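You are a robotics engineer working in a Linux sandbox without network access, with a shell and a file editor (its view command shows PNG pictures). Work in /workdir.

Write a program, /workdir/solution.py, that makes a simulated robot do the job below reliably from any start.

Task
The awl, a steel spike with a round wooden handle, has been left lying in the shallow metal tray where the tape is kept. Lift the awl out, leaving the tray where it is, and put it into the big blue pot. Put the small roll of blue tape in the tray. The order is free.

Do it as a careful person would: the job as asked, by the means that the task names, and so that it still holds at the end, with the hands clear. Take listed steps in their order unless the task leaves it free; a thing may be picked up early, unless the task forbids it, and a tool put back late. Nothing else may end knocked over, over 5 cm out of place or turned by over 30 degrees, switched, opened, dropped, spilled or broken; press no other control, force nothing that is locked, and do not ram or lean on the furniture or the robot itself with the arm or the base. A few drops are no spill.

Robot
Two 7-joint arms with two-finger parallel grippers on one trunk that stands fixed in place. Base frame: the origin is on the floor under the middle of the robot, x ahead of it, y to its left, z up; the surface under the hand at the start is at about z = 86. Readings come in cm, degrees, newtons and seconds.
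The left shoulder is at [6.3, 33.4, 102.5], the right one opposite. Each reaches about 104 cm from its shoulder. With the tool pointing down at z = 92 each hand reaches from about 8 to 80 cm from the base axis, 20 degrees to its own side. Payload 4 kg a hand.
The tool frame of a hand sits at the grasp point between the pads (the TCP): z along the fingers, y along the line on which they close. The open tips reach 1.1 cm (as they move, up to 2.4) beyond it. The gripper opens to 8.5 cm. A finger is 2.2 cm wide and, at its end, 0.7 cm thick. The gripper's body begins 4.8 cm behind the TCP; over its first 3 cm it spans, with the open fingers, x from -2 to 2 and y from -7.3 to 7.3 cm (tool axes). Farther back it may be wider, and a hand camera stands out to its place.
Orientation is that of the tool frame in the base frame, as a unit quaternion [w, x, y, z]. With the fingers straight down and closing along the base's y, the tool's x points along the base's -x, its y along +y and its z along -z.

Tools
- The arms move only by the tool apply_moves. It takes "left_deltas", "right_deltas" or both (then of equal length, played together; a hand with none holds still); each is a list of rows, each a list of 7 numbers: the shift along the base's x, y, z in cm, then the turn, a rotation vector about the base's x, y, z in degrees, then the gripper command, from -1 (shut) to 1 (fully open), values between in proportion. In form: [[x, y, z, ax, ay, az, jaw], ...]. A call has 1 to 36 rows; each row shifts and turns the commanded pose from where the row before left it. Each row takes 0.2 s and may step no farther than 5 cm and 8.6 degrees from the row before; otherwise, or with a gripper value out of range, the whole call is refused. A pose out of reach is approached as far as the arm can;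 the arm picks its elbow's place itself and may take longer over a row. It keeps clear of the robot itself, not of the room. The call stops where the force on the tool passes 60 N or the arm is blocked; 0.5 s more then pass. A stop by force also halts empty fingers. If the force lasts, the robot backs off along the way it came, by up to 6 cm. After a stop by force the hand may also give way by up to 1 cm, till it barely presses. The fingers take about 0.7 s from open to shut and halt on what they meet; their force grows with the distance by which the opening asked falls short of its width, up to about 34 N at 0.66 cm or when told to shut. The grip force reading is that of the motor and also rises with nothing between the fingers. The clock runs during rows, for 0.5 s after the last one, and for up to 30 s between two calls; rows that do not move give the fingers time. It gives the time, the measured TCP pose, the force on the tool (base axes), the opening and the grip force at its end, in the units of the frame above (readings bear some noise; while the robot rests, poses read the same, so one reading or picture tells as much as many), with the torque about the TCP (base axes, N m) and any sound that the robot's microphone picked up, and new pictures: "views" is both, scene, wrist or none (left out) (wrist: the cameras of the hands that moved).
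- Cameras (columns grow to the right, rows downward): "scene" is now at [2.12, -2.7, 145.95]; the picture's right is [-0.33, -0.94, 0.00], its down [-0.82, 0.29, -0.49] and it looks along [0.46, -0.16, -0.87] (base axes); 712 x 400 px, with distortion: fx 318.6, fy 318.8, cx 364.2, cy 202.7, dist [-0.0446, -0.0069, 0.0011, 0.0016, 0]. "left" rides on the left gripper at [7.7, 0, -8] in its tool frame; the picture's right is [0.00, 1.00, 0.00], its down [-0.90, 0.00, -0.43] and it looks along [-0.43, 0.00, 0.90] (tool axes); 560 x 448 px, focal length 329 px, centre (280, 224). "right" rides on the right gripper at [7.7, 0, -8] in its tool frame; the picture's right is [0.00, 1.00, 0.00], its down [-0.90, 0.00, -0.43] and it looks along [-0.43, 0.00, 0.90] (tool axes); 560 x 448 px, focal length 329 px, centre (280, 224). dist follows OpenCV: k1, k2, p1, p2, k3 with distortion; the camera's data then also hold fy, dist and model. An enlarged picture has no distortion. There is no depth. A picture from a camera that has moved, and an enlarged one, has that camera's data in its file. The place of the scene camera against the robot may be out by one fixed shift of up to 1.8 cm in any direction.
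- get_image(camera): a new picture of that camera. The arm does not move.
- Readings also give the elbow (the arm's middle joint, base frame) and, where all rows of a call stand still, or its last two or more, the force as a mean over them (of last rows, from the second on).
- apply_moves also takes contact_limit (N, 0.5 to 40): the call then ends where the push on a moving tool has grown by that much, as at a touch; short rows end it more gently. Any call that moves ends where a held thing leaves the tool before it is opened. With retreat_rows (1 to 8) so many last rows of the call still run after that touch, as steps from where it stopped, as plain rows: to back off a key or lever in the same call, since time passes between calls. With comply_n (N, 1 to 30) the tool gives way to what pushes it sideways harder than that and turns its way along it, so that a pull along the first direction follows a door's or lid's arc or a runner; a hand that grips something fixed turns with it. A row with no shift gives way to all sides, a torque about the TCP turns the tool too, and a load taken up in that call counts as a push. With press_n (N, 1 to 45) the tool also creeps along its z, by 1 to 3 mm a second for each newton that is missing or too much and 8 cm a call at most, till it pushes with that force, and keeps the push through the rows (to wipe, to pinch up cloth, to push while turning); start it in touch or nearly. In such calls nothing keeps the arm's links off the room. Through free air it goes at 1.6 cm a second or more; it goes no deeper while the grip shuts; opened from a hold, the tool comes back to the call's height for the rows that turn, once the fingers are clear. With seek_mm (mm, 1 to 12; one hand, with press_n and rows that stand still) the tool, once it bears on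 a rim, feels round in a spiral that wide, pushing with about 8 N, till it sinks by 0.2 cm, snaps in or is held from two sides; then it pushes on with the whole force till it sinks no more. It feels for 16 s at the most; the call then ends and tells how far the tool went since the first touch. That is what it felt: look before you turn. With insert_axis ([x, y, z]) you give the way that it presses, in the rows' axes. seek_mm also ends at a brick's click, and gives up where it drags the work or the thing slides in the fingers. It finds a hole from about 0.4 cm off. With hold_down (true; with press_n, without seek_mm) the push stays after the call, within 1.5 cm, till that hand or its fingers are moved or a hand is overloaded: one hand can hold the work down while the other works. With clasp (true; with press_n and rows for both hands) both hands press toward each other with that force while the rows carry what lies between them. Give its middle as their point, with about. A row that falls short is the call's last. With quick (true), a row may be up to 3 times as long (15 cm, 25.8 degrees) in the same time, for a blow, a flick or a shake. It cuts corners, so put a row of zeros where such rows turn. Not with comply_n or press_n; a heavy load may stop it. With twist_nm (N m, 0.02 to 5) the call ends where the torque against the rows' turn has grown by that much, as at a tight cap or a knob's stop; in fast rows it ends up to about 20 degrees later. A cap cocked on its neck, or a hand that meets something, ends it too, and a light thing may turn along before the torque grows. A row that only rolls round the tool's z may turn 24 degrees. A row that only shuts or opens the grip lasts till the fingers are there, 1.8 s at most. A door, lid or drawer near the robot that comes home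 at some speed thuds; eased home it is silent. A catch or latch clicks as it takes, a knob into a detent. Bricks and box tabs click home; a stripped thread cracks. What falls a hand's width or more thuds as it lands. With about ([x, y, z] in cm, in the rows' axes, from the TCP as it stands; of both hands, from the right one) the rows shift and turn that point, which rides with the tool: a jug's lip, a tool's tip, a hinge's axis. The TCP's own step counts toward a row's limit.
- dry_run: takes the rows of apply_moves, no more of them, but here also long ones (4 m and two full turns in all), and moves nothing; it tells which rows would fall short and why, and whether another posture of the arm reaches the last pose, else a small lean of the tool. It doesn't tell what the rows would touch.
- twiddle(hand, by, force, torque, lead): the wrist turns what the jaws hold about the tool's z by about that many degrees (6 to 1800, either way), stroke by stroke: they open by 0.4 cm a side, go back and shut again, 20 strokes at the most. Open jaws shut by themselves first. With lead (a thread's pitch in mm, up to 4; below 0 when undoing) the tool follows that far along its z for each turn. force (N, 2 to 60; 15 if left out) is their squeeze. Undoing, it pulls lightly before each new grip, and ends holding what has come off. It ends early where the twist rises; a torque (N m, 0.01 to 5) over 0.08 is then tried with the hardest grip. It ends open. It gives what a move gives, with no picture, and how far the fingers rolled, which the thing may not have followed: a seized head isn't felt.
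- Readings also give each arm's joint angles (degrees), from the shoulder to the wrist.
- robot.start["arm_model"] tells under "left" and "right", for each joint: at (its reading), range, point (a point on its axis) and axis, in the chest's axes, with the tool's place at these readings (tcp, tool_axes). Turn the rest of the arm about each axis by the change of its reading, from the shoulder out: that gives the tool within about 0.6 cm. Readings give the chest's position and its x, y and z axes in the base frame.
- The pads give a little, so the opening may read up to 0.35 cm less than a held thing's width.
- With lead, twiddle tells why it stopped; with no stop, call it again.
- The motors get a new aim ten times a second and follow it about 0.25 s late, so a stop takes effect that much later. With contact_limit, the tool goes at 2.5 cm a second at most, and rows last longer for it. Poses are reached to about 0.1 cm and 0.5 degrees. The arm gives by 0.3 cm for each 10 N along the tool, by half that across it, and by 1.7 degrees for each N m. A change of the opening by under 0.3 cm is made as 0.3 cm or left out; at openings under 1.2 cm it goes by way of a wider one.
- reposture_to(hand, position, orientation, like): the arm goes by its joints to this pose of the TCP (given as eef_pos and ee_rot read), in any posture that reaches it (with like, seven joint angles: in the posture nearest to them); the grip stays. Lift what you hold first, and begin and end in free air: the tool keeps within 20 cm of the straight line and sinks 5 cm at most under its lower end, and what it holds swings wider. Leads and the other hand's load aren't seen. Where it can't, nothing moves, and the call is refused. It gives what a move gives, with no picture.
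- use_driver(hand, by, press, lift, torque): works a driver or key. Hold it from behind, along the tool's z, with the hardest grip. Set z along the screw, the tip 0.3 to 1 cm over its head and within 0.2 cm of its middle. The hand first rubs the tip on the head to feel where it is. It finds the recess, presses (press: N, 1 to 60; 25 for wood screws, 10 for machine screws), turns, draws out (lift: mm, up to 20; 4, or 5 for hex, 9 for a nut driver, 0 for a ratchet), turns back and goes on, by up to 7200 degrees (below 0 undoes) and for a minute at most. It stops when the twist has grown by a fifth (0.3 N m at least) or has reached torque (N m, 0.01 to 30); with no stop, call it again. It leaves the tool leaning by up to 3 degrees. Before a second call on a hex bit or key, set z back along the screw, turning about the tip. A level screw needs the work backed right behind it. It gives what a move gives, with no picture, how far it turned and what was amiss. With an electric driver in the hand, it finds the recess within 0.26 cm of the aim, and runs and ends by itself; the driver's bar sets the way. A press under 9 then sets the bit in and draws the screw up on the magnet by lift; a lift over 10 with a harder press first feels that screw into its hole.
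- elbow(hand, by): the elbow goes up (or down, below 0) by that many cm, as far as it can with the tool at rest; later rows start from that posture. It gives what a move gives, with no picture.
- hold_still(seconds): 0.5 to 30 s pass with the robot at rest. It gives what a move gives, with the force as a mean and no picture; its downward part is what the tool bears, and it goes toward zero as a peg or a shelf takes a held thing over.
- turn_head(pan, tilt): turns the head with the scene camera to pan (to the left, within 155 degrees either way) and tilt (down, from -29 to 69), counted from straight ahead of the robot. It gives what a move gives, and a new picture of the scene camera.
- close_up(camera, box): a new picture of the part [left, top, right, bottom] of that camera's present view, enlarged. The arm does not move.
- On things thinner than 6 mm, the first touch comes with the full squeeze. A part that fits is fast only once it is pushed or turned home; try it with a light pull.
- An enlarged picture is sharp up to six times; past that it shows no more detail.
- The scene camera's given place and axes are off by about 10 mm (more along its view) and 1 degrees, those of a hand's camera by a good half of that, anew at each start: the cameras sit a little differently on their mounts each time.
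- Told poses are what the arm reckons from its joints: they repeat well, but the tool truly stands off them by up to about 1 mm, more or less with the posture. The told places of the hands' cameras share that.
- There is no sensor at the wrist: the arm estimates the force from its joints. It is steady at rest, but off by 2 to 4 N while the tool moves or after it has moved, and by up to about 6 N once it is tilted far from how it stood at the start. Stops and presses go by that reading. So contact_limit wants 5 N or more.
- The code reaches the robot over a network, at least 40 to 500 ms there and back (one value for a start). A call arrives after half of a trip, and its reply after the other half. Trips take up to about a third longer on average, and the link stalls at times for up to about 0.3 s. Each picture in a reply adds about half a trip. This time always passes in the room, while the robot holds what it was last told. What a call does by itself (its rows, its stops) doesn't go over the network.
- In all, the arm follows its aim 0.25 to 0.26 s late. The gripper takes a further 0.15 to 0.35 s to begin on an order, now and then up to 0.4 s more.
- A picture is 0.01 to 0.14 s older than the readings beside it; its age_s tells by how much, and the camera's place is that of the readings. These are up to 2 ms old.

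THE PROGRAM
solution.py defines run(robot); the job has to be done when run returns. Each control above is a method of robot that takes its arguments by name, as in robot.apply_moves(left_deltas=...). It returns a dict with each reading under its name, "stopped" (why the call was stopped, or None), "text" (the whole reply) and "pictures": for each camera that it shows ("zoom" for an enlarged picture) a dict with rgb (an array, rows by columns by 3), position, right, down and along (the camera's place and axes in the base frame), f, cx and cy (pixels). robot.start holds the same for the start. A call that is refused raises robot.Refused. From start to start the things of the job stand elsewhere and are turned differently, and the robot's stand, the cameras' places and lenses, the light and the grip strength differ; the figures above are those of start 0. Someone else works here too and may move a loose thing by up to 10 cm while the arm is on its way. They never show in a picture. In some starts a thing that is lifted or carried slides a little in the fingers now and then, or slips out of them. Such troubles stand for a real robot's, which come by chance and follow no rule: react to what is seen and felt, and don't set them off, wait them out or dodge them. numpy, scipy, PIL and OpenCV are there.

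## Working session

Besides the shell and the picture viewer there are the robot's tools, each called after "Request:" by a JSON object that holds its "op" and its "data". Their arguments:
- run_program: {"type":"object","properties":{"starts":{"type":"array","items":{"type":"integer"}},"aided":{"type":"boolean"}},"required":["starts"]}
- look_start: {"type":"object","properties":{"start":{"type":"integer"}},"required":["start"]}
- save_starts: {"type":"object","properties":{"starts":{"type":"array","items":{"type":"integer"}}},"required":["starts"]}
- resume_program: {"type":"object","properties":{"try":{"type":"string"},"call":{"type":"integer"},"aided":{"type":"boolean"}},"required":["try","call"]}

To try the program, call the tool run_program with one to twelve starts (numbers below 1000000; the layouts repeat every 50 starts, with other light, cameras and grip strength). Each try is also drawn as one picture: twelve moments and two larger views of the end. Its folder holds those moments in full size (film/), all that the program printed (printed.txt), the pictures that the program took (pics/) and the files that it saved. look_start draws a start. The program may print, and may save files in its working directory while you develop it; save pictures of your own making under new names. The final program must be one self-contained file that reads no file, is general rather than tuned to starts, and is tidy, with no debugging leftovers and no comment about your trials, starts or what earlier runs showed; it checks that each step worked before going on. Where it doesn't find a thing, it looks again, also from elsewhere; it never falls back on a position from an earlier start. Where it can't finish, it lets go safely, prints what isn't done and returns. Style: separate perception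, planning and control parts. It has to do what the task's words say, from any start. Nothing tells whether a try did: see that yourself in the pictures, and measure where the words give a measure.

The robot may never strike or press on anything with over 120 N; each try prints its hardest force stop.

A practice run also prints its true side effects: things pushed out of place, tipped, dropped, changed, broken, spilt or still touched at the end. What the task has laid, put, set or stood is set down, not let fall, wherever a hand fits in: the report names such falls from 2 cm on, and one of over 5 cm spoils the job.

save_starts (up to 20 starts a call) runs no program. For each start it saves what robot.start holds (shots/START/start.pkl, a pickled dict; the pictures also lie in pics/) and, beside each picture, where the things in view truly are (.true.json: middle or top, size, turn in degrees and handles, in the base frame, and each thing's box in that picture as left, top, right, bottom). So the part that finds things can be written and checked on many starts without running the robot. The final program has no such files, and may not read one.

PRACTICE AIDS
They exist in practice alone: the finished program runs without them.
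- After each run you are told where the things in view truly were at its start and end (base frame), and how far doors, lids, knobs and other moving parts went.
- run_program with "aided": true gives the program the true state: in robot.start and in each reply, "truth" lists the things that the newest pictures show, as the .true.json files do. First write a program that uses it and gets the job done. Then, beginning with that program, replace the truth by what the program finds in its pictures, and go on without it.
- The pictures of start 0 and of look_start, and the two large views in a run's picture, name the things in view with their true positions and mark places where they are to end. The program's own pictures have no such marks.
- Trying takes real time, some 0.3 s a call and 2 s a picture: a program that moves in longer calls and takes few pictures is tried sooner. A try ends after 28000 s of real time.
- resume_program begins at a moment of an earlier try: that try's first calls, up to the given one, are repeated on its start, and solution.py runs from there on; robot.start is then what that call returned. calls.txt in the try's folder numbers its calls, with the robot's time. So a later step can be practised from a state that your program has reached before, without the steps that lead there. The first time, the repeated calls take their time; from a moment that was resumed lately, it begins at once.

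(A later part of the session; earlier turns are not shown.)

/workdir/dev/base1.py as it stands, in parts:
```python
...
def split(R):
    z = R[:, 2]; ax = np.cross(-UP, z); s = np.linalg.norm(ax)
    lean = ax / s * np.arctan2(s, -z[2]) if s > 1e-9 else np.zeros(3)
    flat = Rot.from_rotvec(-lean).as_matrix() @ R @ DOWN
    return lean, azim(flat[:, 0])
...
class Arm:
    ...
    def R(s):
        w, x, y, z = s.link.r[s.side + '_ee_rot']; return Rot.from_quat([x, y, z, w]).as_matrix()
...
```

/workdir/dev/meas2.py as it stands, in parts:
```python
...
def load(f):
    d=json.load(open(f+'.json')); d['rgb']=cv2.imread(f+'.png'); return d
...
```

Request:
{"op": "run_program", "data": {"starts": [1,2,3,4,5,6,7,8,9,11], "aided": true}}

```text
start 1: the program ran to its end; ended at 68 s after 25 calls; force stops 0; side effects: none; picture: runs/006_start1/film.png
truly, at the start (base frame, cm): awl middle [39.6, 2.0, 88.1], turned -91.0 degrees; slop pot middle [38.8, -35.2, 91.0], turned 116.0 degrees; insulating tape middle [35.1, 19.2, 86.9], turned -106.0 degrees; scrap tray top [39.0, 5.0, 86.4], turned -90.0 degrees; scrap tray middle [39.0, 5.0, 87.1], turned -90.0 degrees; wire brush middle [54.6, -2.0, 87.8], turned -87.0 degrees; mixing cup middle [62.0, -36.0, 89.0], turned -90.0 degrees; middle bench drawer middle [45.1, -1.0, 73.9], slid to 0.0 (shut 0.0, open 33.0); stirring stick middle [59.0, -46.0, 86.1], turned -15.0 degrees; sponge middle [70.0, 19.0, 87.6]
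truly, at the end (base frame, cm): awl middle [39.9, 1.1, 88.2], turned -93.0 degrees; slop pot middle [38.8, -35.2, 91.0], turned 116.0 degrees; insulating tape middle [38.1, 5.2, 89.0], turned -148.0 degrees; scrap tray top [39.0, 5.0, 86.4], turned -90.0 degrees; scrap tray middle [39.0, 5.0, 87.1], turned -90.0 degrees; wire brush middle [54.6, -2.0, 87.8], turned -87.0 degrees; middle bench drawer middle [45.1, -1.0, 73.9], slid to 0.0 (shut 0.0, open 33.0); blue mop brush middle [71.4, 1.0, 86.8], turned -86.0 degrees; sponge middle [70.0, 19.0, 87.6]; mixing cup middle [62.0, -36.0, 89.0], turned -90.0 degrees; stirring stick middle [59.0, -46.0, 86.1], turned -15.0 degrees; water jug middle [62.0, -62.0, 93.2], turned 10.0 degrees; right bench drawer middle [45.1, -49.7, 73.9], slid to 0.0 (shut 0.0, open 33.0)
truly, parts that move: middle bench drawer slides from 0 (shut) to 330 (open) mm: 0 at the start, 0 to 0 on the way, 0 at the end; left bench drawer slides from 0 (shut) to 330 (open) mm: 0 at the start, 0 to 0 on the way, 0 at the end; right bench drawer slides from 0 (shut) to 330 (open) mm: 0 at the start, 0 to 0 on the way, 0 at the end
 far along as the tool got [] [([39.8, 1.1, 88.2], -93.0, 28), ([38.8, -35.2, 91.0], 116.0, 0), ([38.9, 4.9, 89.9], -151.0, 14), ([39.0, 5.0, 87.1], -90.0, 0)]
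      left [39.03, 4.97, 90.93] w 6.21 F [0.5, -0.6, -2.0] 22.1 q [43.6, 25.2, 4.8, 101.3, -2.5, 53.5, 142.1] elbow [19.39, 21.01, 140.5]
      err [ 0.03 -0.03  2.43] [-0.1 -0.1  0.1]
24 apply_moves open tape 65.4 None [] [([39.9, 1.1, 88.2], -93.0, 28), ([38.8, -35.2, 91.0], 116.0, 0), ([38.1, 5.2, 89.0], -148.0, 35), ([39.0, 5.0, 87.1], -90.0, 0)]
      left [39.06, 4.99, 90.94] w 7.2 F [0.6, -0.5, -1.5] 0.1 q [43.5, 25.2, 4.8, 101.3, -2.5, 53.5, 142.2] elbow [19.39, 21.01, 140.5]
25 apply_moves check tape 67.3 None [] [([39.9, 1.1, 88.2], -93.0, 28), ([38.8, -35.2, 91.0], 116.0, 0), ([38.1, 5.2, 89.0], -148.0, 35), ([39.0, 5.0, 87.1], -90.0, 0)]
      left [38.95, 4.99, 101.54] w 7.2 F [0.5, 0.3, -1.8] 0.1 q [42.7, 18.4, 3.5, 90.0, -1.1, 71.6, 141.2] elbow [16.2, 24.4, 142.39]
      err [-0.05 -0.01  0.04] [ 0.  -0.1 -0.3]

start 2: the program ran to its end; ended at 73 s after 27 calls; force stops 0; side effects: none; picture: runs/006_start2/film.png
truly, at the start (base frame, cm): awl middle [39.6, 7.0, 88.1], turned -91.0 degrees; slop pot middle [42.1, -22.9, 91.0], turned -99.0 degrees; insulating tape middle [38.7, 22.5, 86.9], turned -159.0 degrees; scrap tray top [39.0, 10.0, 86.4], turned -90.0 degrees; scrap tray middle [39.0, 10.0, 87.1], turned -90.0 degrees; wire brush middle [54.6, 3.0, 87.8], turned -87.0 degrees; sponge middle [70.0, 24.0, 87.6]; blue mop brush middle [71.4, 6.0, 86.8], turned -86.0 degrees; middle bench drawer middle [45.1, 4.0, 73.9], slid to 0.0 (shut 0.0, open 33.0)
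truly, at the end (base frame, cm): awl middle [42.3, -22.9, 91.2], turned -122.0 degrees; slop pot middle [42.1, -23.0, 91.0], turned -98.0 degrees; insulating tape middle [39.5, 10.1, 87.3], turned 149.0 degrees; scrap tray top [39.5, 10.0, 86.4], turned -90.0 degrees; scrap tray middle [39.5, 10.0, 87.1], turned -90.0 degrees; wire brush middle [54.6, 3.0, 87.8], turned -87.0 degrees; middle bench drawer middle [45.1, 4.0, 73.9], slid to 0.0 (shut 0.0, open 33.0); blue mop brush middle [71.4, 6.0, 86.8], turned -86.0 degrees; sponge middle [70.0, 24.0, 87.6]; stirring stick middle [59.0, -41.0, 86.1], turned -15.0 degrees; mixing cup middle [62.0, -31.0, 89.0], turned -90.0 degrees; water jug middle [62.0, -57.0, 93.2], turned 10.0 degrees; right bench drawer middle [45.1, -44.7, 73.9], slid to 0.0 (shut 0.0, open 33.0)
truly, parts that move: middle bench drawer slides from 0 (shut) to 330 (open) mm: 0 at the start, 0 to 0 on the way, 0 at the end; right bench drawer slides from 0 (shut) to 330 (open) mm: 0 at the start, 0 to 0 on the way, 0 at the end; left bench drawer slides from 0 (shut) to 330 (open) mm: 0 at the start, 0 to 0 on the way, 0 at the end
e 67.9 None [] [([42.3, -22.9, 91.2], -122.0, 45), ([42.1, -23.0, 91.0], -98.0, 0), ([39.5, 10.1, 87.4], 148.0, 0), ([39.5, 10.0, 87.1], -90.0, 0)]
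      left [39.53, 10.02, 88.46] w 6.2 F [-0.8, 1.5, 4.2] 24.2 q [13.3, 27.9, -29.1, 107.3, 17.3, 49.2, 129.4] elbow [25.11, 29.1, 139.79]
      err [ 0.03  0.02 -0.04] [-0.1  0.1 -0.3]
26 apply_moves open tape 70.1 None [] [([42.3, -22.9, 91.2], -122.0, 45), ([42.1, -23.0, 91.0], -98.0, 0), ([39.5, 10.1, 87.3], 149.0, 0), ([39.5, 10.0, 87.1], -90.0, 0)]
      left [39.53, 10.03, 88.47] w 7.2 F [-0.3, 1.3, 3.0] 0.1 q [13.2, 27.9, -29.1, 107.3, 17.3, 49.1, 129.4] elbow [25.11, 29.1, 139.79]
27 apply_moves check tape 72.2 None [] [([42.3, -22.9, 91.2], -122.0, 45), ([42.1, -23.0, 91.0], -98.0, 0), ([39.5, 10.1, 87.3], 149.0, 0), ([39.5, 10.0, 87.1], -90.0, 0)]
      left [39.45, 9.96, 101.5] w 7.2 F [-1.7, -1.6, -0.2] 0.0 q [10.8, 18.1, -31.8, 93.7, 10.2, 71.0, 135.2] elbow [18.6, 31.2, 142.59]
      err [-0.05 -0.04  0.  ] [ 0.2 -0.1  0.2]

start 3: the program ran to its end; ended at 65 s after 27 calls; force stops 0; side effects: none; picture: runs/006_start3/film.png
truly, at the start (base frame, cm): awl middle [44.6, 7.0, 88.1], turned -91.0 degrees; slop pot middle [46.6, -33.0, 91.0], turned -169.0 degrees; insulating tape middle [57.8, 39.5, 86.9], turned -125.0 degrees; scrap tray top [44.0, 10.0, 86.4], turned -90.0 degrees; scrap tray middle [44.0, 10.0, 87.1], turned -90.0 degrees; wire brush middle [59.6, 3.0, 87.8], turned -87.0 degrees
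truly, at the end (base frame, cm): awl middle [46.6, -33.0, 91.1], turned -118.0 degrees; slop pot middle [46.5, -33.1, 91.0], turned -169.0 degrees; insulating tape middle [44.1, 9.9, 87.3], turned 159.0 degrees; scrap tray top [44.0, 10.0, 86.4], turned -90.0 degrees; scrap tray middle [44.0, 10.0, 87.1], turned -90.0 degrees; wire brush middle [59.6, 3.0, 87.8], turned -87.0 degrees; middle bench drawer middle [50.1, 4.0, 73.9], slid to 0.0 (shut 0.0, open 33.0); blue mop brush middle [76.4, 6.0, 86.8], turned -86.0 degrees; sponge middle [75.0, 24.0, 87.6]; stirring stick middle [64.0, -41.0, 86.1], turned -15.0 degrees; mixing cup middle [67.0, -31.0, 89.0], turned -90.0 degrees
truly, parts that move: middle bench drawer slides from 0 (shut) to 330 (open) mm: 0 at the start, 0 to 0 on the way, 0 at the end; right bench drawer slides from 0 (shut) to 330 (open) mm: 0 at the start, 0 to 0 on the way, 0 at the end; left bench drawer slides from 0 (shut) to 330 (open) mm: 0 at the start, 0 to 0 on the way, 0 at the end
oves set tape 60.9 None [] [([46.6, -33.0, 91.1], -118.0, 44), ([46.5, -33.1, 91.0], -169.0, 0), ([44.1, 9.9, 87.5], 158.0, 0), ([44.0, 10.0, 87.1], -90.0, 0)]
      left [44.03, 9.94, 88.52] w 6.11 F [-1.0, 0.1, 0.7] 35.7 q [35.3, 28.7, 6.0, 100.6, -3.5, 51.1, 152.3] elbow [22.9, 21.7, 139.3]
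      err [ 0.03 -0.06  0.02] [ 0.2  0.2 -0.1]
26 apply_moves open tape 62.7 None [] [([46.6, -33.0, 91.1], -118.0, 44), ([46.5, -33.1, 91.0], -169.0, 0), ([44.1, 9.9, 87.3], 159.0, 0), ([44.0, 10.0, 87.1], -90.0, 0)]
      left [44.03, 9.94, 88.54] w 7.2 F [-1.1, 0.2, 1.1] 0.1 q [35.3, 28.7, 6.0, 100.6, -3.5, 51.1, 152.3] elbow [22.9, 21.7, 139.41]
27 apply_moves check tape 64.3 None [] [([46.6, -33.0, 91.1], -118.0, 44), ([46.5, -33.1, 91.0], -169.0, 0), ([44.1, 9.9, 87.3], 159.0, 0), ([44.0, 10.0, 87.1], -90.0, 0)]
      left [44.06, 10.05, 101.51] w 7.2 F [0.0, 0.8, -1.9] 0.1 q [35.5, 19.9, 6.7, 87.9, -2.7, 72.2, 151.7] elbow [18.0, 25.09, 141.98]
      err [0.06 0.05 0.01] [-0.3 -0.1 -0.1]

start 4: the program ran to its end; ended at 67 s after 27 calls; force stops 0; side effects: none; picture: runs/006_start4/film.png
truly, at the start (base frame, cm): awl middle [44.6, 2.0, 88.1], turned -91.0 degrees; slop pot middle [46.1, -30.4, 91.0], turned 177.0 degrees; insulating tape middle [32.3, 20.0, 86.9], turned -3.0 degrees; scrap tray top [44.0, 5.0, 86.4], turned -90.0 degrees; scrap tray middle [44.0, 5.0, 87.1], turned -90.0 degrees; mixing cup middle [67.0, -36.0, 89.0], turned -90.0 degrees; wire brush middle [59.6, -2.0, 87.8], turned -87.0 degrees
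truly, at the end (base frame, cm): awl middle [46.1, -30.4, 91.2], turned -122.0 degrees; slop pot middle [46.0, -30.5, 91.0], turned 177.0 degrees; insulating tape middle [44.1, 5.0, 87.3], turned -47.0 degrees; scrap tray top [44.0, 5.0, 86.4], turned -90.0 degrees; scrap tray middle [44.0, 5.0, 87.1], turned -90.0 degrees; wire brush middle [59.6, -2.0, 87.8], turned -87.0 degrees; middle bench drawer middle [50.1, -1.0, 73.9], slid to 0.0 (shut 0.0, open 33.0); blue mop brush middle [76.4, 1.0, 86.8], turned -86.0 degrees; sponge middle [75.0, 19.0, 87.6]; stirring stick middle [64.0, -46.0, 86.1], turned -15.0 degrees; mixing cup middle [67.0, -36.0, 89.0], turned -90.0 degrees
truly, parts that move: left bench drawer slides from 0 (shut) to 330 (open) mm: 0 at the start, 0 to 0 on the way, 0 at the end; right bench drawer slides from 0 (shut) to 330 (open) mm: 0 at the start, 0 to 0 on the way, 0 at the end; middle bench drawer slides from 0 (shut) to 330 (open) mm: 0 at the start, 0 to 0 on the way, 0 at the end
_moves set tape 62.9 None [] [([46.1, -30.4, 91.2], -122.0, 47), ([46.0, -30.5, 91.0], 177.0, 0), ([44.0, 5.1, 87.4], -47.0, 0), ([44.0, 5.0, 87.1], -90.0, 0)]
      left [44.06, 5.0, 88.46] w 6.05 F [-1.3, 0.1, 1.0] 34.8 q [31.2, 32.1, -7.3, 95.0, 4.6, 53.2, 139.9] elbow [25.31, 21.9, 138.19]
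      err [ 0.06  0.   -0.04] [-0.2  0.1 -0.1]
26 apply_moves open tape 64.8 None [] [([46.1, -30.4, 91.2], -122.0, 47), ([46.0, -30.5, 91.0], 177.0, 0), ([44.1, 5.0, 87.3], -47.0, 0), ([44.0, 5.0, 87.1], -90.0, 0)]
      left [44.07, 4.98, 88.48] w 7.24 F [-1.3, 0.2, 1.4] 0.1 q [31.2, 32.1, -7.3, 95.0, 4.6, 53.2, 139.9] elbow [25.31, 21.9, 138.19]
27 apply_moves check tape 66.6 None [] [([46.1, -30.4, 91.2], -122.0, 47), ([46.0, -30.5, 91.0], 177.0, 0), ([44.1, 5.0, 87.3], -47.0, 0), ([44.0, 5.0, 87.1], -90.0, 0)]
      left [43.97, 5.01, 101.57] w 7.24 F [0.5, -0.1, 1.9] 0.0 q [31.4, 24.1, -7.6, 81.7, 3.4, 74.4, 140.9] elbow [20.9, 24.59, 140.92]
      err [-0.03  0.01  0.07] [ 0.2 -0.1 -0.1]

start 5: the program ran to its end; ended at 52 s after 27 calls; force stops 0; side effects: right insulating tape tipped; picture: runs/006_start5/film.png
truly, at the start (base frame, cm): awl middle [39.6, -3.0, 88.1], turned -91.0 degrees; slop pot middle [39.8, -33.9, 91.0], turned -161.0 degrees; insulating tape middle [34.9, 12.2, 86.9], turned -165.0 degrees; scrap tray top [39.0, 0.0, 86.4], turned -90.0 degrees; scrap tray middle [39.0, 0.0, 87.1], turned -90.0 degrees; wire brush middle [54.6, -7.0, 87.8], turned -87.0 degrees; mixing cup middle [62.0, -41.0, 89.0], turned -90.0 degrees
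truly, at the end (base frame, cm): awl middle [39.7, -2.9, 88.1], turned -91.0 degrees; slop pot middle [39.8, -33.9, 91.0], turned -161.0 degrees; insulating tape middle [38.0, 0.3, 89.0], turned 162.0 degrees; scrap tray top [39.0, 0.0, 86.4], turned -90.0 degrees; scrap tray middle [39.0, 0.0, 87.1], turned -90.0 degrees; wire brush middle [54.6, -7.0, 87.8], turned -87.0 degrees; middle bench drawer middle [45.1, -6.0, 73.9], slid to 0.0 (shut 0.0, open 33.0); blue mop brush middle [71.4, -4.0, 86.8], turned -86.0 degrees; sponge middle [70.0, 14.0, 87.6]; mixing cup middle [62.0, -41.0, 89.0], turned -90.0 degrees; stirring stick middle [59.0, -51.0, 86.1], turned -15.0 degrees
truly, parts that move: middle bench drawer slides from 0 (shut) to 330 (open) mm: 0 at the start, 0 to 0 on the way, 0 at the end; left bench drawer slides from 0 (shut) to 330 (open) mm: 0 at the start, 0 to 0 on the way, 0 at the end; right bench drawer slides from 0 (shut) to 330 (open) mm: 0 at the start, 0 to 0 on the way, 0 at the end
 along as the tool got [] [([39.6, -2.9, 88.1], -91.0, 11), ([39.8, -33.9, 91.0], -161.0, 0), ([39.0, 0.0, 89.9], 161.0, 11), ([39.0, 0.0, 87.1], -90.0, 0)]
      left [39.07, 0.06, 90.93] w 6.08 F [-0.4, -0.6, -1.9] 25.0 q [44.6, 29.0, -0.1, 94.6, -0.1, 56.2, 135.5] elbow [20.89, 19.11, 139.29]
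      err [0.07 0.06 2.43] [-0.2  0.  -0.1]
26 apply_moves open tape 50.8 None [] [([39.7, -2.9, 88.1], -91.0, 12), ([39.8, -33.9, 91.0], -161.0, 0), ([38.0, 0.3, 89.0], 162.0, 39), ([39.0, 0.0, 87.1], -90.0, 0)]
      left [38.98, 0.05, 90.93] w 7.2 F [-1.4, 1.3, -0.6] 0.0 q [44.7, 28.9, -0.1, 94.7, -0.1, 56.1, 135.4] elbow [20.82, 19.11, 139.3]
27 apply_moves check tape 52.2 None [] [([39.7, -2.9, 88.1], -91.0, 12), ([39.8, -33.9, 91.0], -161.0, 0), ([38.0, 0.3, 89.0], 162.0, 39), ([39.0, 0.0, 87.1], -90.0, 0)]
      left [39.02, -0.02, 101.49] w 7.2 F [0.5, 1.2, -0.1] 0.1 q [43.7, 23.4, -1.5, 82.7, 0.5, 74.3, 134.8] elbow [18.38, 21.89, 141.1]
      err [ 0.02 -0.02 -0.01] [ 0.1  0.3 -0.1]

start 6: the program ran to its end; ended at 61 s after 27 calls; force stops 0; side effects: none; picture: runs/006_start6/film.png
truly, at the start (base frame, cm): awl middle [44.6, 2.0, 88.1], turned -91.0 degrees; slop pot middle [43.4, -16.6, 91.0], turned 23.0 degrees; insulating tape middle [40.0, 35.3, 86.9], turned 50.0 degrees; scrap tray top [44.0, 5.0, 86.4], turned -90.0 degrees; scrap tray middle [44.0, 5.0, 87.1], turned -90.0 degrees; wire brush middle [59.6, -2.0, 87.8], turned -87.0 degrees; sponge middle [75.0, 19.0, 87.6]
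truly, at the end (base frame, cm): awl middle [43.3, -16.7, 91.2], turned -122.0 degrees; slop pot middle [43.2, -16.8, 91.0], turned 23.0 degrees; insulating tape middle [44.1, 5.0, 87.3], turned -23.0 degrees; scrap tray top [44.1, 5.0, 86.4], turned -90.0 degrees; scrap tray middle [44.1, 5.0, 87.1], turned -90.0 degrees; wire brush middle [59.6, -2.0, 87.8], turned -87.0 degrees; middle bench drawer middle [50.1, -1.0, 73.9], slid to 0.0 (shut 0.0, open 33.0); blue mop brush middle [76.4, 1.0, 86.8], turned -86.0 degrees; sponge middle [75.0, 19.0, 87.6]; stirring stick middle [64.0, -46.0, 86.1], turned -15.0 degrees; mixing cup middle [67.0, -36.0, 89.0], turned -90.0 degrees
truly, parts that move: left bench drawer slides from 0 (shut) to 330 (open) mm: 0 at the start, 0 to 0 on the way, 0 at the end; right bench drawer slides from 0 (shut) to 330 (open) mm: 0 at the start, 0 to 0 on the way, 0 at the end; middle bench drawer slides from 0 (shut) to 330 (open) mm: 0 at the start, 0 to 0 on the way, 0 at the end
pply_moves set tape 57.5 None [] [([43.3, -16.7, 91.2], -122.0, 46), ([43.2, -16.8, 91.0], 23.0, 0), ([44.1, 5.0, 87.4], -23.0, 0), ([44.1, 5.0, 87.1], -90.0, 0)]
      left [44.18, 5.01, 88.5] w 6.16 F [-1.5, -1.0, -0.6] 22.5 q [15.5, 36.2, -32.5, 94.0, 22.2, 56.5, 124.4] elbow [29.8, 27.11, 136.59]
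      err [0.08 0.01 0.  ] [0.  0.1 0.2]
26 apply_moves open tape 59.2 None [] [([43.3, -16.7, 91.2], -122.0, 46), ([43.2, -16.8, 91.0], 23.0, 0), ([44.1, 5.0, 87.3], -23.0, 0), ([44.1, 5.0, 87.1], -90.0, 0)]
      left [44.17, 5.0, 88.51] w 7.28 F [-1.5, -1.0, -0.3] 0.1 q [15.5, 36.2, -32.5, 94.0, 22.2, 56.5, 124.4] elbow [29.8, 27.11, 136.59]
27 apply_moves check tape 61.0 None [] [([43.3, -16.7, 91.2], -122.0, 46), ([43.2, -16.8, 91.0], 23.0, 0), ([44.1, 5.0, 87.3], -23.0, 0), ([44.1, 5.0, 87.1], -90.0, 0)]
      left [44.09, 5.04, 101.59] w 7.28 F [-3.0, -0.7, 0.8] 0.2 q [13.4, 28.3, -36.6, 80.8, 16.8, 76.5, 129.2] elbow [25.2, 29.1, 139.7]
      err [-0.01  0.04  0.09] [0.  0.1 0.2]

start 7: the program ran to its end; ended at 62 s after 29 calls; force stops 0; side effects: none; picture: runs/006_start7/film.png
truly, at the start (base frame, cm): awl middle [44.6, 2.0, 88.1], turned -91.0 degrees; slop pot middle [37.6, -27.3, 91.0], turned -129.0 degrees; insulating tape middle [43.6, 37.8, 86.9], turned -166.0 degrees; scrap tray top [44.0, 5.0, 86.4], turned -90.0 degrees; scrap tray middle [44.0, 5.0, 87.1], turned -90.0 degrees; wire brush middle [59.6, -2.0, 87.8], turned -87.0 degrees; sponge middle [75.0, 19.0, 87.6]
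truly, at the end (base frame, cm): awl middle [37.8, -27.4, 91.2], turned -124.0 degrees; slop pot middle [37.6, -27.3, 91.0], turned -129.0 degrees; insulating tape middle [44.0, 4.9, 87.3], turned 115.0 degrees; scrap tray top [44.0, 5.0, 86.4], turned -90.0 degrees; scrap tray middle [44.0, 5.0, 87.1], turned -90.0 degrees; wire brush middle [59.6, -2.0, 87.8], turned -87.0 degrees; middle bench drawer middle [50.1, -1.0, 73.9], slid to 0.0 (shut 0.0, open 33.0); blue mop brush middle [76.4, 1.0, 86.8], turned -86.0 degrees; sponge middle [75.0, 19.0, 87.6]; stirring stick middle [64.0, -46.0, 86.1], turned -15.0 degrees; mixing cup middle [67.0, -36.0, 89.0], turned -90.0 degrees
truly, parts that move: left bench drawer slides from 0 (shut) to 330 (open) mm: 0 at the start, 0 to 0 on the way, 0 at the end; right bench drawer slides from 0 (shut) to 330 (open) mm: 0 at the start, 0 to 0 on the way, 0 at the end; middle bench drawer slides from 0 (shut) to 330 (open) mm: 0 at the start, 0 to 0 on the way, 0 at the end
es set tape 58.2 None [] [([37.8, -27.4, 91.2], -124.0, 47), ([37.6, -27.3, 91.0], -129.0, 0), ([44.0, 5.0, 87.4], 116.0, 0), ([44.0, 5.0, 87.1], -90.0, 0)]
      left [43.99, 4.97, 88.43] w 6.16 F [-0.4, -1.6, 0.2] 39.0 q [25.5, 33.1, -16.6, 94.6, 11.2, 54.2, 133.8] elbow [26.89, 23.71, 137.8]
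      err [-0.01 -0.03 -0.07] [0.2 0.1 0. ]
28 apply_moves open tape 60.1 None [] [([37.8, -27.4, 91.2], -124.0, 47), ([37.6, -27.3, 91.0], -129.0, 0), ([44.0, 4.9, 87.3], 115.0, 0), ([44.0, 5.0, 87.1], -90.0, 0)]
      left [43.98, 4.97, 88.44] w 7.24 F [-0.5, -1.6, 0.7] 0.0 q [25.5, 33.1, -16.6, 94.6, 11.2, 54.2, 133.8] elbow [26.89, 23.71, 137.8]
29 apply_moves check tape 61.8 None [] [([37.8, -27.4, 91.2], -124.0, 47), ([37.6, -27.3, 91.0], -129.0, 0), ([44.0, 4.9, 87.3], 115.0, 0), ([44.0, 5.0, 87.1], -90.0, 0)]
      left [44.03, 5.01, 101.54] w 7.24 F [-0.2, -1.0, -0.5] 0.0 q [24.8, 25.1, -17.7, 81.3, 7.7, 74.9, 137.0] elbow [22.31, 26.11, 140.7]
      err [0.03 0.01 0.04] [0.1 0.1 0.1]

start 8: the program ran to its end; ended at 59 s after 27 calls; force stops 0; side effects: right insulating tape tipped; picture: runs/006_start8/film.png
truly, at the start (base frame, cm): awl middle [34.6, -3.0, 88.1], turned -91.0 degrees; slop pot middle [24.8, -38.6, 91.0], turned -177.0 degrees; insulating tape middle [26.6, 31.5, 86.9], turned -114.0 degrees; scrap tray top [34.0, 0.0, 86.4], turned -90.0 degrees; scrap tray middle [34.0, 0.0, 87.1], turned -90.0 degrees; wire brush middle [49.6, -7.0, 87.8], turned -87.0 degrees; sponge middle [65.0, 14.0, 87.6]; blue mop brush middle [66.4, -4.0, 86.8], turned -86.0 degrees; mixing cup middle [57.0, -41.0, 89.0], turned -90.0 degrees; middle bench drawer middle [40.1, -6.0, 73.9], slid to 0.0 (shut 0.0, open 33.0); green paint brush middle [79.0, -3.1, 86.6], turned -126.0 degrees; craft mat middle [78.8, 0.4, 86.1], turned -90.0 degrees
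truly, at the end (base frame, cm): awl middle [34.6, -3.0, 88.1], turned -91.0 degrees; slop pot middle [24.8, -38.6, 91.0], turned -177.0 degrees; insulating tape middle [33.0, 0.1, 89.1], turned 178.0 degrees; scrap tray top [34.0, 0.0, 86.4], turned -90.0 degrees; scrap tray middle [34.0, 0.0, 87.1], turned -90.0 degrees; wire brush middle [49.6, -7.0, 87.8], turned -87.0 degrees; middle bench drawer middle [40.1, -6.0, 73.9], slid to 0.0 (shut 0.0, open 33.0); blue mop brush middle [66.4, -4.0, 86.8], turned -86.0 degrees; mixing cup middle [57.0, -41.0, 89.0], turned -90.0 degrees; sponge middle [65.0, 14.0, 87.6]; stirring stick middle [54.0, -51.0, 86.1], turned -15.0 degrees; water jug middle [57.0, -67.0, 93.2], turned 10.0 degrees
truly, parts that move: middle bench drawer slides from 0 (shut) to 330 (open) mm: 0 at the start, 0 to 0 on the way, 0 at the end; left bench drawer slides from 0 (shut) to 330 (open) mm: 0 at the start, 0 to 0 on the way, 0 at the end; right bench drawer slides from 0 (shut) to 330 (open) mm: 0 at the start, 0 to 0 on the way, 0 at the end
r along as the tool got [] [([34.6, -3.0, 88.1], -91.0, 11), ([24.8, -38.6, 91.0], -177.0, 0), ([34.1, 0.0, 89.9], 177.0, 0), ([34.0, 0.0, 87.1], -90.0, 0)]
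      left [34.09, 0.0, 91.01] w 6.21 F [-0.4, 1.7, 2.9] 24.8 q [37.4, 26.5, -16.9, 100.5, 9.1, 54.3, 122.2] elbow [21.09, 22.11, 140.19]
      err [0.09 0.   2.51] [-0.1  0.1 -0.2]
26 apply_moves open tape 57.2 None [] [([34.6, -3.0, 88.1], -91.0, 11), ([24.8, -38.6, 91.0], -177.0, 0), ([33.0, 0.1, 89.1], 178.0, 40), ([34.0, 0.0, 87.1], -90.0, 0)]
      left [33.99, -0.03, 91.02] w 7.2 F [-0.4, 1.4, 1.5] 0.1 q [37.5, 26.5, -16.9, 100.6, 9.1, 54.2, 122.1] elbow [21.09, 22.11, 140.19]
27 apply_moves check tape 58.8 None [] [([34.6, -3.0, 88.1], -91.0, 11), ([24.8, -38.6, 91.0], -177.0, 0), ([33.0, 0.1, 89.1], 178.0, 40), ([34.0, 0.0, 87.1], -90.0, 0)]
      left [33.99, 0.1, 101.51] w 7.2 F [-0.4, 1.3, -0.3] 0.1 q [35.6, 19.7, -19.2, 89.5, 6.6, 71.7, 124.4] elbow [17.71, 25.3, 142.21]
      err [-0.01  0.1   0.01] [-0.2  0.  -0.2]

start 9: the program ran to its end; ended at 60 s after 27 calls; force stops 0; side effects: none; picture: runs/006_start9/film.png
truly, at the start (base frame, cm): awl middle [34.6, -3.0, 88.1], turned -91.0 degrees; slop pot middle [38.2, -21.5, 91.0], turned 73.0 degrees; insulating tape middle [23.9, 21.6, 86.9], turned 33.0 degrees; scrap tray top [34.0, 0.0, 86.4], turned -90.0 degrees; wire brush middle [49.6, -7.0, 87.8], turned -87.0 degrees; scrap tray middle [34.0, 0.0, 87.1], turned -90.0 degrees; sponge middle [65.0, 14.0, 87.6]; mixing cup middle [57.0, -41.0, 89.0], turned -90.0 degrees
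truly, at the end (base frame, cm): awl middle [38.3, -21.6, 91.2], turned -120.0 degrees; slop pot middle [38.1, -21.6, 91.0], turned 73.0 degrees; insulating tape middle [34.0, 0.0, 87.3], turned -5.0 degrees; scrap tray top [34.0, 0.0, 86.4], turned -90.0 degrees; scrap tray middle [34.0, 0.0, 87.1], turned -90.0 degrees; wire brush middle [49.6, -7.0, 87.8], turned -87.0 degrees; middle bench drawer middle [40.1, -6.0, 73.9], slid to 0.0 (shut 0.0, open 33.0); blue mop brush middle [66.4, -4.0, 86.8], turned -86.0 degrees; mixing cup middle [57.0, -41.0, 89.0], turned -90.0 degrees; sponge middle [65.0, 14.0, 87.6]; stirring stick middle [54.0, -51.0, 86.1], turned -15.0 degrees; water jug middle [57.0, -67.0, 93.2], turned 10.0 degrees
truly, parts that move: middle bench drawer slides from 0 (shut) to 330 (open) mm: 0 at the start, 0 to 0 on the way, 0 at the end; left bench drawer slides from 0 (shut) to 330 (open) mm: 0 at the start, 0 to 0 on the way, 0 at the end
apply_moves set tape 56.5 None [] [([38.3, -21.6, 91.2], -120.0, 46), ([38.1, -21.6, 91.0], 73.0, 0), ([34.0, 0.0, 87.4], -5.0, 0), ([34.0, 0.0, 87.1], -90.0, 0)]
      left [34.05, -0.06, 88.44] w 6.16 F [-0.8, 1.0, 0.1] 22.7 q [46.4, 27.7, -4.4, 102.8, 2.7, 49.7, 127.8] elbow [19.91, 19.19, 139.7]
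      err [ 0.05 -0.06 -0.06] [0.  0.  0.2]
26 apply_moves open tape 58.2 None [] [([38.3, -21.6, 91.2], -120.0, 46), ([38.1, -21.6, 91.0], 73.0, 0), ([34.0, 0.0, 87.3], -5.0, 0), ([34.0, 0.0, 87.1], -90.0, 0)]
      left [34.05, -0.06, 88.45] w 7.2 F [-0.8, 1.0, 0.4] 0.0 q [46.4, 27.7, -4.4, 102.8, 2.7, 49.7, 127.8] elbow [19.89, 19.2, 139.81]
27 apply_moves check tape 60.0 None [] [([38.3, -21.6, 91.2], -120.0, 46), ([38.1, -21.6, 91.0], 73.0, 0), ([34.0, 0.0, 87.3], -5.0, 0), ([34.0, 0.0, 87.1], -90.0, 0)]
      left [34.01, -0.02, 101.52] w 7.15 F [-0.4, -0.8, -0.1] 0.0 q [44.7, 18.9, -6.6, 89.5, 2.2, 71.7, 128.1] elbow [16.0, 23.81, 142.31]
      err [ 0.01 -0.02  0.02] [0.  0.  0.2]

start 11: the program ran to its end; ended at 61 s after 26 calls; force stops 0; side effects: right insulating tape tipped; picture: runs/006_start11/film.png
truly, at the start (base frame, cm): awl middle [34.6, -3.0, 88.1], turned -91.0 degrees; slop pot middle [34.1, -46.5, 91.0], turned 34.0 degrees; insulating tape middle [38.6, 29.1, 86.9], turned -12.0 degrees; scrap tray top [34.0, 0.0, 86.4], turned -90.0 degrees; wire brush middle [49.6, -7.0, 87.8], turned -87.0 degrees; scrap tray middle [34.0, 0.0, 87.1], turned -90.0 degrees; blue mop brush middle [66.4, -4.0, 86.8], turned -86.0 degrees; sponge middle [65.0, 14.0, 87.6]; mixing cup middle [57.0, -41.0, 89.0], turned -90.0 degrees; middle bench drawer middle [40.1, -6.0, 73.9], slid to 0.0 (shut 0.0, open 33.0); green paint brush middle [79.0, -3.1, 86.6], turned -126.0 degrees; stirring stick middle [54.0, -51.0, 86.1], turned -15.0 degrees; craft mat middle [78.8, 0.3, 86.1], turned -90.0 degrees
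truly, at the end (base frame, cm): awl middle [34.9, -3.0, 88.1], turned -89.0 degrees; slop pot middle [34.1, -46.5, 91.0], turned 34.0 degrees; insulating tape middle [33.0, 0.2, 89.0], turned -75.0 degrees; scrap tray top [34.0, 0.0, 86.4], turned -90.0 degrees; scrap tray middle [34.0, 0.0, 87.1], turned -90.0 degrees; wire brush middle [49.6, -7.0, 87.8], turned -87.0 degrees; middle bench drawer middle [40.1, -6.0, 73.9], slid to 0.0 (shut 0.0, open 33.0); blue mop brush middle [66.4, -4.0, 86.8], turned -86.0 degrees; mixing cup middle [57.0, -41.0, 89.0], turned -90.0 degrees; sponge middle [65.0, 14.0, 87.6]; stirring stick middle [54.0, -51.0, 86.1], turned -15.0 degrees; water jug middle [57.0, -67.0, 93.2], turned 10.0 degrees
truly, parts that move: middle bench drawer slides from 0 (shut) to 330 (open) mm: 0 at the start, 0 to 0 on the way, 0 at the end; left bench drawer slides from 0 (shut) to 330 (open) mm: 0 at the start, 0 to 0 on the way, 0 at the end; right bench drawer slides from 0 (shut) to 330 (open) mm: 0 at the start, 0 to 0 on the way, 0 at the end
's line, as far along as the tool got [] [([34.6, -3.0, 88.1], -91.0, 11), ([34.1, -46.5, 91.0], 34.0, 0), ([34.2, 0.0, 89.9], -74.0, 0), ([34.0, 0.0, 87.1], -90.0, 0)]
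      left [34.11, -0.01, 90.94] w 6.0 F [0.5, -0.4, 1.6] 37.7 q [52.6, 25.2, 4.2, 101.1, -2.0, 53.6, 132.3] elbow [17.41, 19.01, 140.5]
      err [ 0.11 -0.01  2.44] [ 0.1 -0.2  0.1]
25 apply_moves open tape 58.9 None [] [([34.9, -3.0, 88.1], -89.0, 16), ([34.1, -46.5, 91.0], 34.0, 0), ([33.0, 0.2, 89.0], -75.0, 38), ([34.0, 0.0, 87.1], -90.0, 0)]
      left [34.09, 0.03, 90.92] w 7.18 F [0.0, -0.7, 0.6] 0.1 q [52.2, 25.4, 4.1, 100.9, -2.3, 54.0, 132.8] elbow [17.5, 19.0, 140.51]
26 apply_moves check tape 60.6 None [] [([34.9, -3.0, 88.1], -89.0, 16), ([34.1, -46.5, 91.0], 34.0, 0), ([33.0, 0.2, 89.0], -75.0, 38), ([34.0, 0.0, 87.1], -90.0, 0)]
      left [34.0, 0.03, 101.5] w 7.18 F [-0.1, 0.9, 0.1] 0.1 q [51.4, 18.3, 2.7, 90.2, -1.0, 71.2, 131.4] elbow [14.7, 23.0, 142.4]
      err [0.   0.03 0.  ] [-0.3 -0.2  0.1]
```

```bash
cd /workdir; cat > dev/rel.py <<'E'
import pickle,sys,numpy as np
from scipy.spatial.transform import Rotation as Rot
for f in sys.argv[1:]:
    log=pickle.load(open(f'runs/{f}/log.pkl','rb')); print(f); prev={}
    for n,tag,r in log:
        th={t['name']:t for t in r.get('truth',[]) if 'centre' in t}
        out=''
        for nm in ('awl','slop pot','insulating tape','scrap tray'):
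            if nm in th:
                c=np.array(th[nm]['centre'])
                if nm in prev and np.linalg.norm(c-prev[nm])>0.25 and (nm in('slop pot','scrap tray') or tag.split()[0] in('look','hover','down','cal','park')): out+=f' MOVED {nm} {(c-prev[nm]).round(1)}'
                prev[nm]=c
        side='right' if ('awl' in tag or 'pot' in tag) else 'left'; nm='awl' if side=='right' else 'insulating tape'
        if tag.split()[:1] in (['shut'],['lift'],['rise'],['carry'],['over'],['in']) or out or r['stopped']:
            w,x,y,z=r[side+'_ee_rot']; R=Rot.from_quat([x,y,z,w]).as_matrix()
            rel=(R.T@(np.array(th[nm]['centre'])-r[side+'_eef_pos'])).round(1)
            print('  ',n,tag,r['time'],'z',r[side+'_eef_pos'][2],'w',r[side+'_gripper_width'],r[side+'_finger_force'],rel,th[nm]['tilt'],out,(r['stopped'] or '')[:110])
E
python3 dev/rel.py 006_start1 006_start5 006_start8 006_start11 006_start2 006_start7; python3 dev/rel.py 006_start3 006_start4 006_start6 006_start9 | grep -E "MOVED|start|stopped"
```

```text
006_start1
   8 shut awl 23.6 z 89.06 w 2.56 22.2 [-3.9 -0.   2.4] 11  
   9 lift awl 25.5 z 92.96 w 0.0 17.6 [-3.5  0.3  6.3] 28  stopped in row 3 (right hand): the held thing left the tool; the commanded pose is now the measured one
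   10 rise awl 27.9 z 103.03 w 0.0 17.9 [-5.3  0.3 14.9] 28  
   11 carry awl 33.7 z 108.27 w 0.0 17.8 [ 23.  -17.3  34.7] 28  
   19 shut tape 54.2 z 88.02 w 6.21 22.1 [0. 0. 1.] 0  
   20 lift tape 56.0 z 92.03 w 6.21 21.4 [ 0. -0.  1.] 0  
   21 carry tape 59.1 z 92.95 w 6.21 21.7 [ 0.  -0.1  1.1] 0  
   22 over tray 61.2 z 91.52 w 6.21 22.0 [ 0. -0.  1.] 1  
   23 set tape 63.1 z 90.93 w 6.21 22.1 [ 0.1 -0.1  1. ] 14  stopped in row 3 (left hand): the force on the tool changed by as much as was asked; the commanded pose now li
006_start5
   8 shut awl 16.7 z 102.04 w 0.0 21.4 [ 1.   0.2 13.9] 11  
   9 lift awl 17.6 z 102.02 w 0.0 20.7 [ 1.1  0.2 13.9] 11  
   10 rise awl 18.5 z 102.03 w 0.0 21.1 [ 0.9  0.2 13.9] 11  
   11 carry awl 24.0 z 113.3 w 0.0 21.6 [ 10.4 -14.1  50.6] 11  
   17 hover tape 36.3 z 91.08 w 8.51 0.1 [ 6.  -0.8  4.2] 0  MOVED insulating tape [-4.4 -4.   0. ] 
   18 hover tape 37.4 z 91.0 w 8.51 0.0 [ 0.5 -0.1  4.1] 0  MOVED insulating tape [-0.4 -0.4  0. ] 
   21 shut tape 42.3 z 88.06 w 6.12 26.0 [0.1 0.  1.1] 0  
   22 lift tape 43.6 z 91.95 w 6.12 25.7 [0.  0.  1.2] 0  
   23 carry tape 46.1 z 92.94 w 6.12 25.8 [ 0.  -0.1  1.1] 0  
   24 over tray 47.5 z 91.64 w 6.12 25.4 [0.1 0.  1.1] 0  
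   25 set tape 49.0 z 90.93 w 6.08 25.0 [ 0.1 -0.1  1. ] 11  stopped in row 3 (left hand): the force on the tool changed by as much as was asked; the commanded pose now li
006_start8
   8 shut awl 18.4 z 101.95 w 0.0 20.2 [ 0.4 -0.5 13.9] 11  
   9 lift awl 19.4 z 101.96 w 0.0 20.5 [ 0.4 -0.7 13.9] 11  
   10 rise awl 20.4 z 102.02 w 0.0 20.7 [ 0.3 -0.6 13.9] 11  
   11 carry awl 26.8 z 113.44 w 0.0 20.3 [16.4 -9.2 56.5] 11  
   17 hover tape 39.6 z 91.03 w 8.51 0.0 [ 4.5 -2.4  4.1] 0  MOVED insulating tape [ 0.3 -5.1  0. ] 
   18 hover tape 40.8 z 90.96 w 8.51 0.2 [ 4. -2.  4.] 0  MOVED insulating tape [ 0.2 -4.5  0. ] 
   21 shut tape 46.8 z 88.09 w 6.21 24.5 [-0.  -0.1  1.1] 0  
   22 lift tape 49.0 z 91.86 w 6.21 24.4 [-0.  -0.1  1.2] 0  
   23 carry tape 52.4 z 92.99 w 6.21 24.8 [-0.  -0.   1.1] 0  
   24 over tray 53.9 z 91.53 w 6.21 24.2 [0.  0.  1.1] 0  
   25 set tape 55.4 z 91.01 w 6.21 24.8 [-0.   0.   1.1] 0  stopped in row 2 (left hand): the force on the tool changed by as much as was asked; the commanded pose now li
006_start11
   8 shut awl 19.2 z 101.94 w 0.0 30.0 [ 0.5 -0.6 13.8] 11  
   9 lift awl 20.3 z 101.95 w 0.0 30.8 [ 0.4 -0.8 13.9] 11  
   10 rise awl 21.5 z 102.02 w 0.0 30.5 [ 0.3 -0.8 13.9] 11  
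   11 carry awl 28.7 z 113.5 w 0.0 30.6 [ 16.5 -21.1  59. ] 11  
   17 hover tape 42.0 z 90.94 w 8.51 0.1 [-3.3 -4.1  4. ] 0  MOVED insulating tape [5.1 1.1 0. ] 
   20 shut tape 47.7 z 88.03 w 6.0 37.4 [-0.1  0.   1. ] 0  
   21 lift tape 49.3 z 91.96 w 6.0 37.8 [-0.1 -0.   1.1] 0  
   22 carry tape 53.5 z 93.03 w 6.0 38.0 [-0.1  0.1  1.1] 0  
   23 over tray 55.2 z 91.58 w 6.0 37.7 [-0.1  0.   1.1] 0  
   24 set tape 56.9 z 90.94 w 6.0 37.7 [-0.1  0.   1. ] 0  stopped in row 3 (left hand): the force on the tool changed by as much as was asked; the commanded pose now li
006_start2
   8 shut awl 22.6 z 89.12 w 2.56 25.0 [-3.8  0.1  2.5] 10  MOVED scrap tray [0.5 0.  0. ] 
   9 lift awl 24.3 z 92.97 w 2.56 24.9 [-3.9  0.2  2.4] 10  
   10 rise awl 26.7 z 102.98 w 2.56 25.0 [-3.9  0.1  2.5] 17  
   11 carry awl 31.7 z 108.38 w 2.56 25.3 [-3.9  0.1  2.4] 42  
   12 over pot 33.9 z 107.43 w 2.56 25.0 [-3.9  0.1  2.4] 52  
   13 in pot 39.7 z 96.54 w 2.56 24.8 [-3.9  0.1  2.4] 52  
   21 shut tape 58.7 z 88.04 w 6.2 24.4 [ 0. -0.  1.] 0  
   22 lift tape 60.5 z 91.99 w 6.2 25.1 [-0.   0.1  1.1] 0  
   23 carry tape 63.5 z 92.91 w 6.2 24.6 [0.1 0.1 1.1] 0  
   24 over tray 65.5 z 91.62 w 6.2 24.8 [0.1 0.1 1.1] 0  
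006_start7
   8 shut awl 18.3 z 89.06 w 2.57 38.8 [-3.8 -0.   2.4] 11  
   9 lift awl 19.6 z 93.02 w 2.57 38.6 [-3.8  0.   2.4] 11  
   10 rise awl 21.3 z 102.96 w 2.57 38.9 [-4.  -0.1  2.5] 17  
   11 carry awl 25.9 z 108.44 w 2.57 38.8 [-4.   0.   2.5] 43  
   12 over pot 27.4 z 107.38 w 2.57 39.2 [-4.  -0.1  2.5] 53  
   13 in pot 32.6 z 96.45 w 2.57 38.7 [-4.  -0.   2.4] 53  
   19 hover tape 42.8 z 90.96 w 8.53 0.0 [-4.8  3.2  4.1] 0  MOVED insulating tape [-2.1  5.5  0. ] 
   20 hover tape 43.9 z 91.03 w 8.53 0.0 [-1.8  1.2  4.1] 0  MOVED insulating tape [-0.8  2.   0. ] 
   23 shut tape 48.8 z 87.99 w 6.16 38.8 [-0.  0.  1.] 0  
   24 lift tape 50.1 z 92.06 w 6.16 38.0 [-0.1 -0.   1.1] 0  
   25 carry tape 55.0 z 92.83 w 6.16 38.9 [-0. -0.  1.] 0  
   26 over tray 56.3 z 91.56 w 6.16 38.6 [-0.  -0.   1.1] 0  
006_start3
006_start4
006_start6
   14 open awl 35.9 z 96.62 w 3.59 0.0 [-5.1  0.   3. ] 46  MOVED slop pot [-0.2 -0.2  0. ] 
006_start9
```

```bash
cd /workdir; sed -n 1,40p runs/006_start5/printed.txt | cut -c1-260 | sed -n 5,18p; grep -A2 -E "down awl" runs/006_start2/printed.txt | cut -c1-200
```

```text
      left [32.89, 44.03, 113.02] w 8.51 F [-1.1, 1.8, 0.0] 0.1 q [15.2, -5.2, 33.9, 95.2, 3.2, 89.0, 88.4] elbow [2.91, 34.49, 144.38]
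      err [-0.11  0.03  0.02] [ 0.3 -0.   0.1]
5 apply_moves look awl 12.6 None ['right hand out of reach, approached as far as the arm can: row 9 (row 9: joint 1 at its end (1 is at the shoulder); short by 2.0 cm and 3.0 degrees)'] [([39.6, -3.0, 88.1], -91.0, 11), ([39.8, -33.9, 91.0], -161.0, 0), ([34.9
      right [39.35, -3.76, 102.12] w 8.51 F [-1.2, -1.3, 1.6] 0.0 q [175.4, -45.0, 94.0, 86.2, 43.2, 91.4, 1.0] elbow [35.29, -34.2, 132.71]
      err [-0.32 -4.63  1.51] [-1.4  1.9 -8.2]
6 apply_moves hover awl 14.0 None ['right hand out of reach, approached as far as the arm can: row 1 (row 1: joint 1 at its end (1 is at the shoulder); short by 2.7 cm and 5.0 degrees)'] [([39.6, -3.0, 88.1], -91.0, 11), ([39.8, -33.9, 91.0], -161.0, 0), ([34.
      right [39.46, -3.79, 102.15] w 3.76 F [-0.6, -0.3, 1.7] 0.2 q [175.3, -44.8, 94.1, 86.3, 43.4, 91.1, 1.0] elbow [35.19, -34.19, 132.78]
      err [-0.22 -5.27  9.64] [18.7 -0.3 -8.4]
7 apply_moves down awl 14.9 None ['right hand out of reach, approached as far as the arm can: row 1 (row 1: joint 1 at its end (1 is at the shoulder); short by 0.6 cm and 1.0 degrees)'] [([39.6, -3.0, 88.1], -91.0, 11), ([39.8, -33.9, 91.0], -161.0, 0), ([34.9
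      right [39.58, -3.68, 102.04] w 3.76 F [-0.2, -0.6, 1.7] 0.0 q [175.5, -45.0, 94.3, 86.1, 43.5, 91.1, 1.0] elbow [35.31, -34.1, 132.7]
      err [-0.1  -5.16 13.03] [18.7 -0.3 -8.4]
8 apply_moves shut awl 16.7 None [] [([39.6, -3.0, 88.1], -91.0, 11), ([39.8, -33.9, 91.0], -161.0, 0), ([34.9, 12.2, 86.9], -165.0, 0), ([39.0, 0.0, 87.1], -90.0, 0)]
      right [39.57, -3.71, 102.04] w 0.0 F [-0.2, -0.2, 2.0] 21.4 q [175.4, -45.0, 94.2, 86.2, 43.5, 91.1, 1.0] elbow [35.31, -34.1, 132.7]
9 apply_moves lift awl 17.6 None ['right hand out of reach, approached as far as the arm can: row 1 (row 1: joint 1 at its end (1 is at the shoulder); short by 1.4 cm and 3.0 degrees)'] [([39.6, -3.0, 88.1], -91.0, 11), ([39.8, -33.9, 91.0], -161.0, 0), ([34.9
7 apply_moves down awl 20.3 None [] [([39.6, 7.0, 88.1], -91.0, 11), ([42.1, -22.9, 91.0], -99.0, 0), ([38.7, 22.5, 86.9], -159.0, 0), ([39.0, 10.0, 87.1], -90.0, 0)]
      right [39.67, 11.44, 89.02] w 3.76 F [2.1, -0.6, -0.3] 0.0 q [60.0, 54.7, 4.4, 51.3, 7.1, 91.1, 31.3] elbow [23.61, -3.49, 126.78]
      err [-0.01 -0.04  0.01] [-0.1 -0.1  0.1]
```

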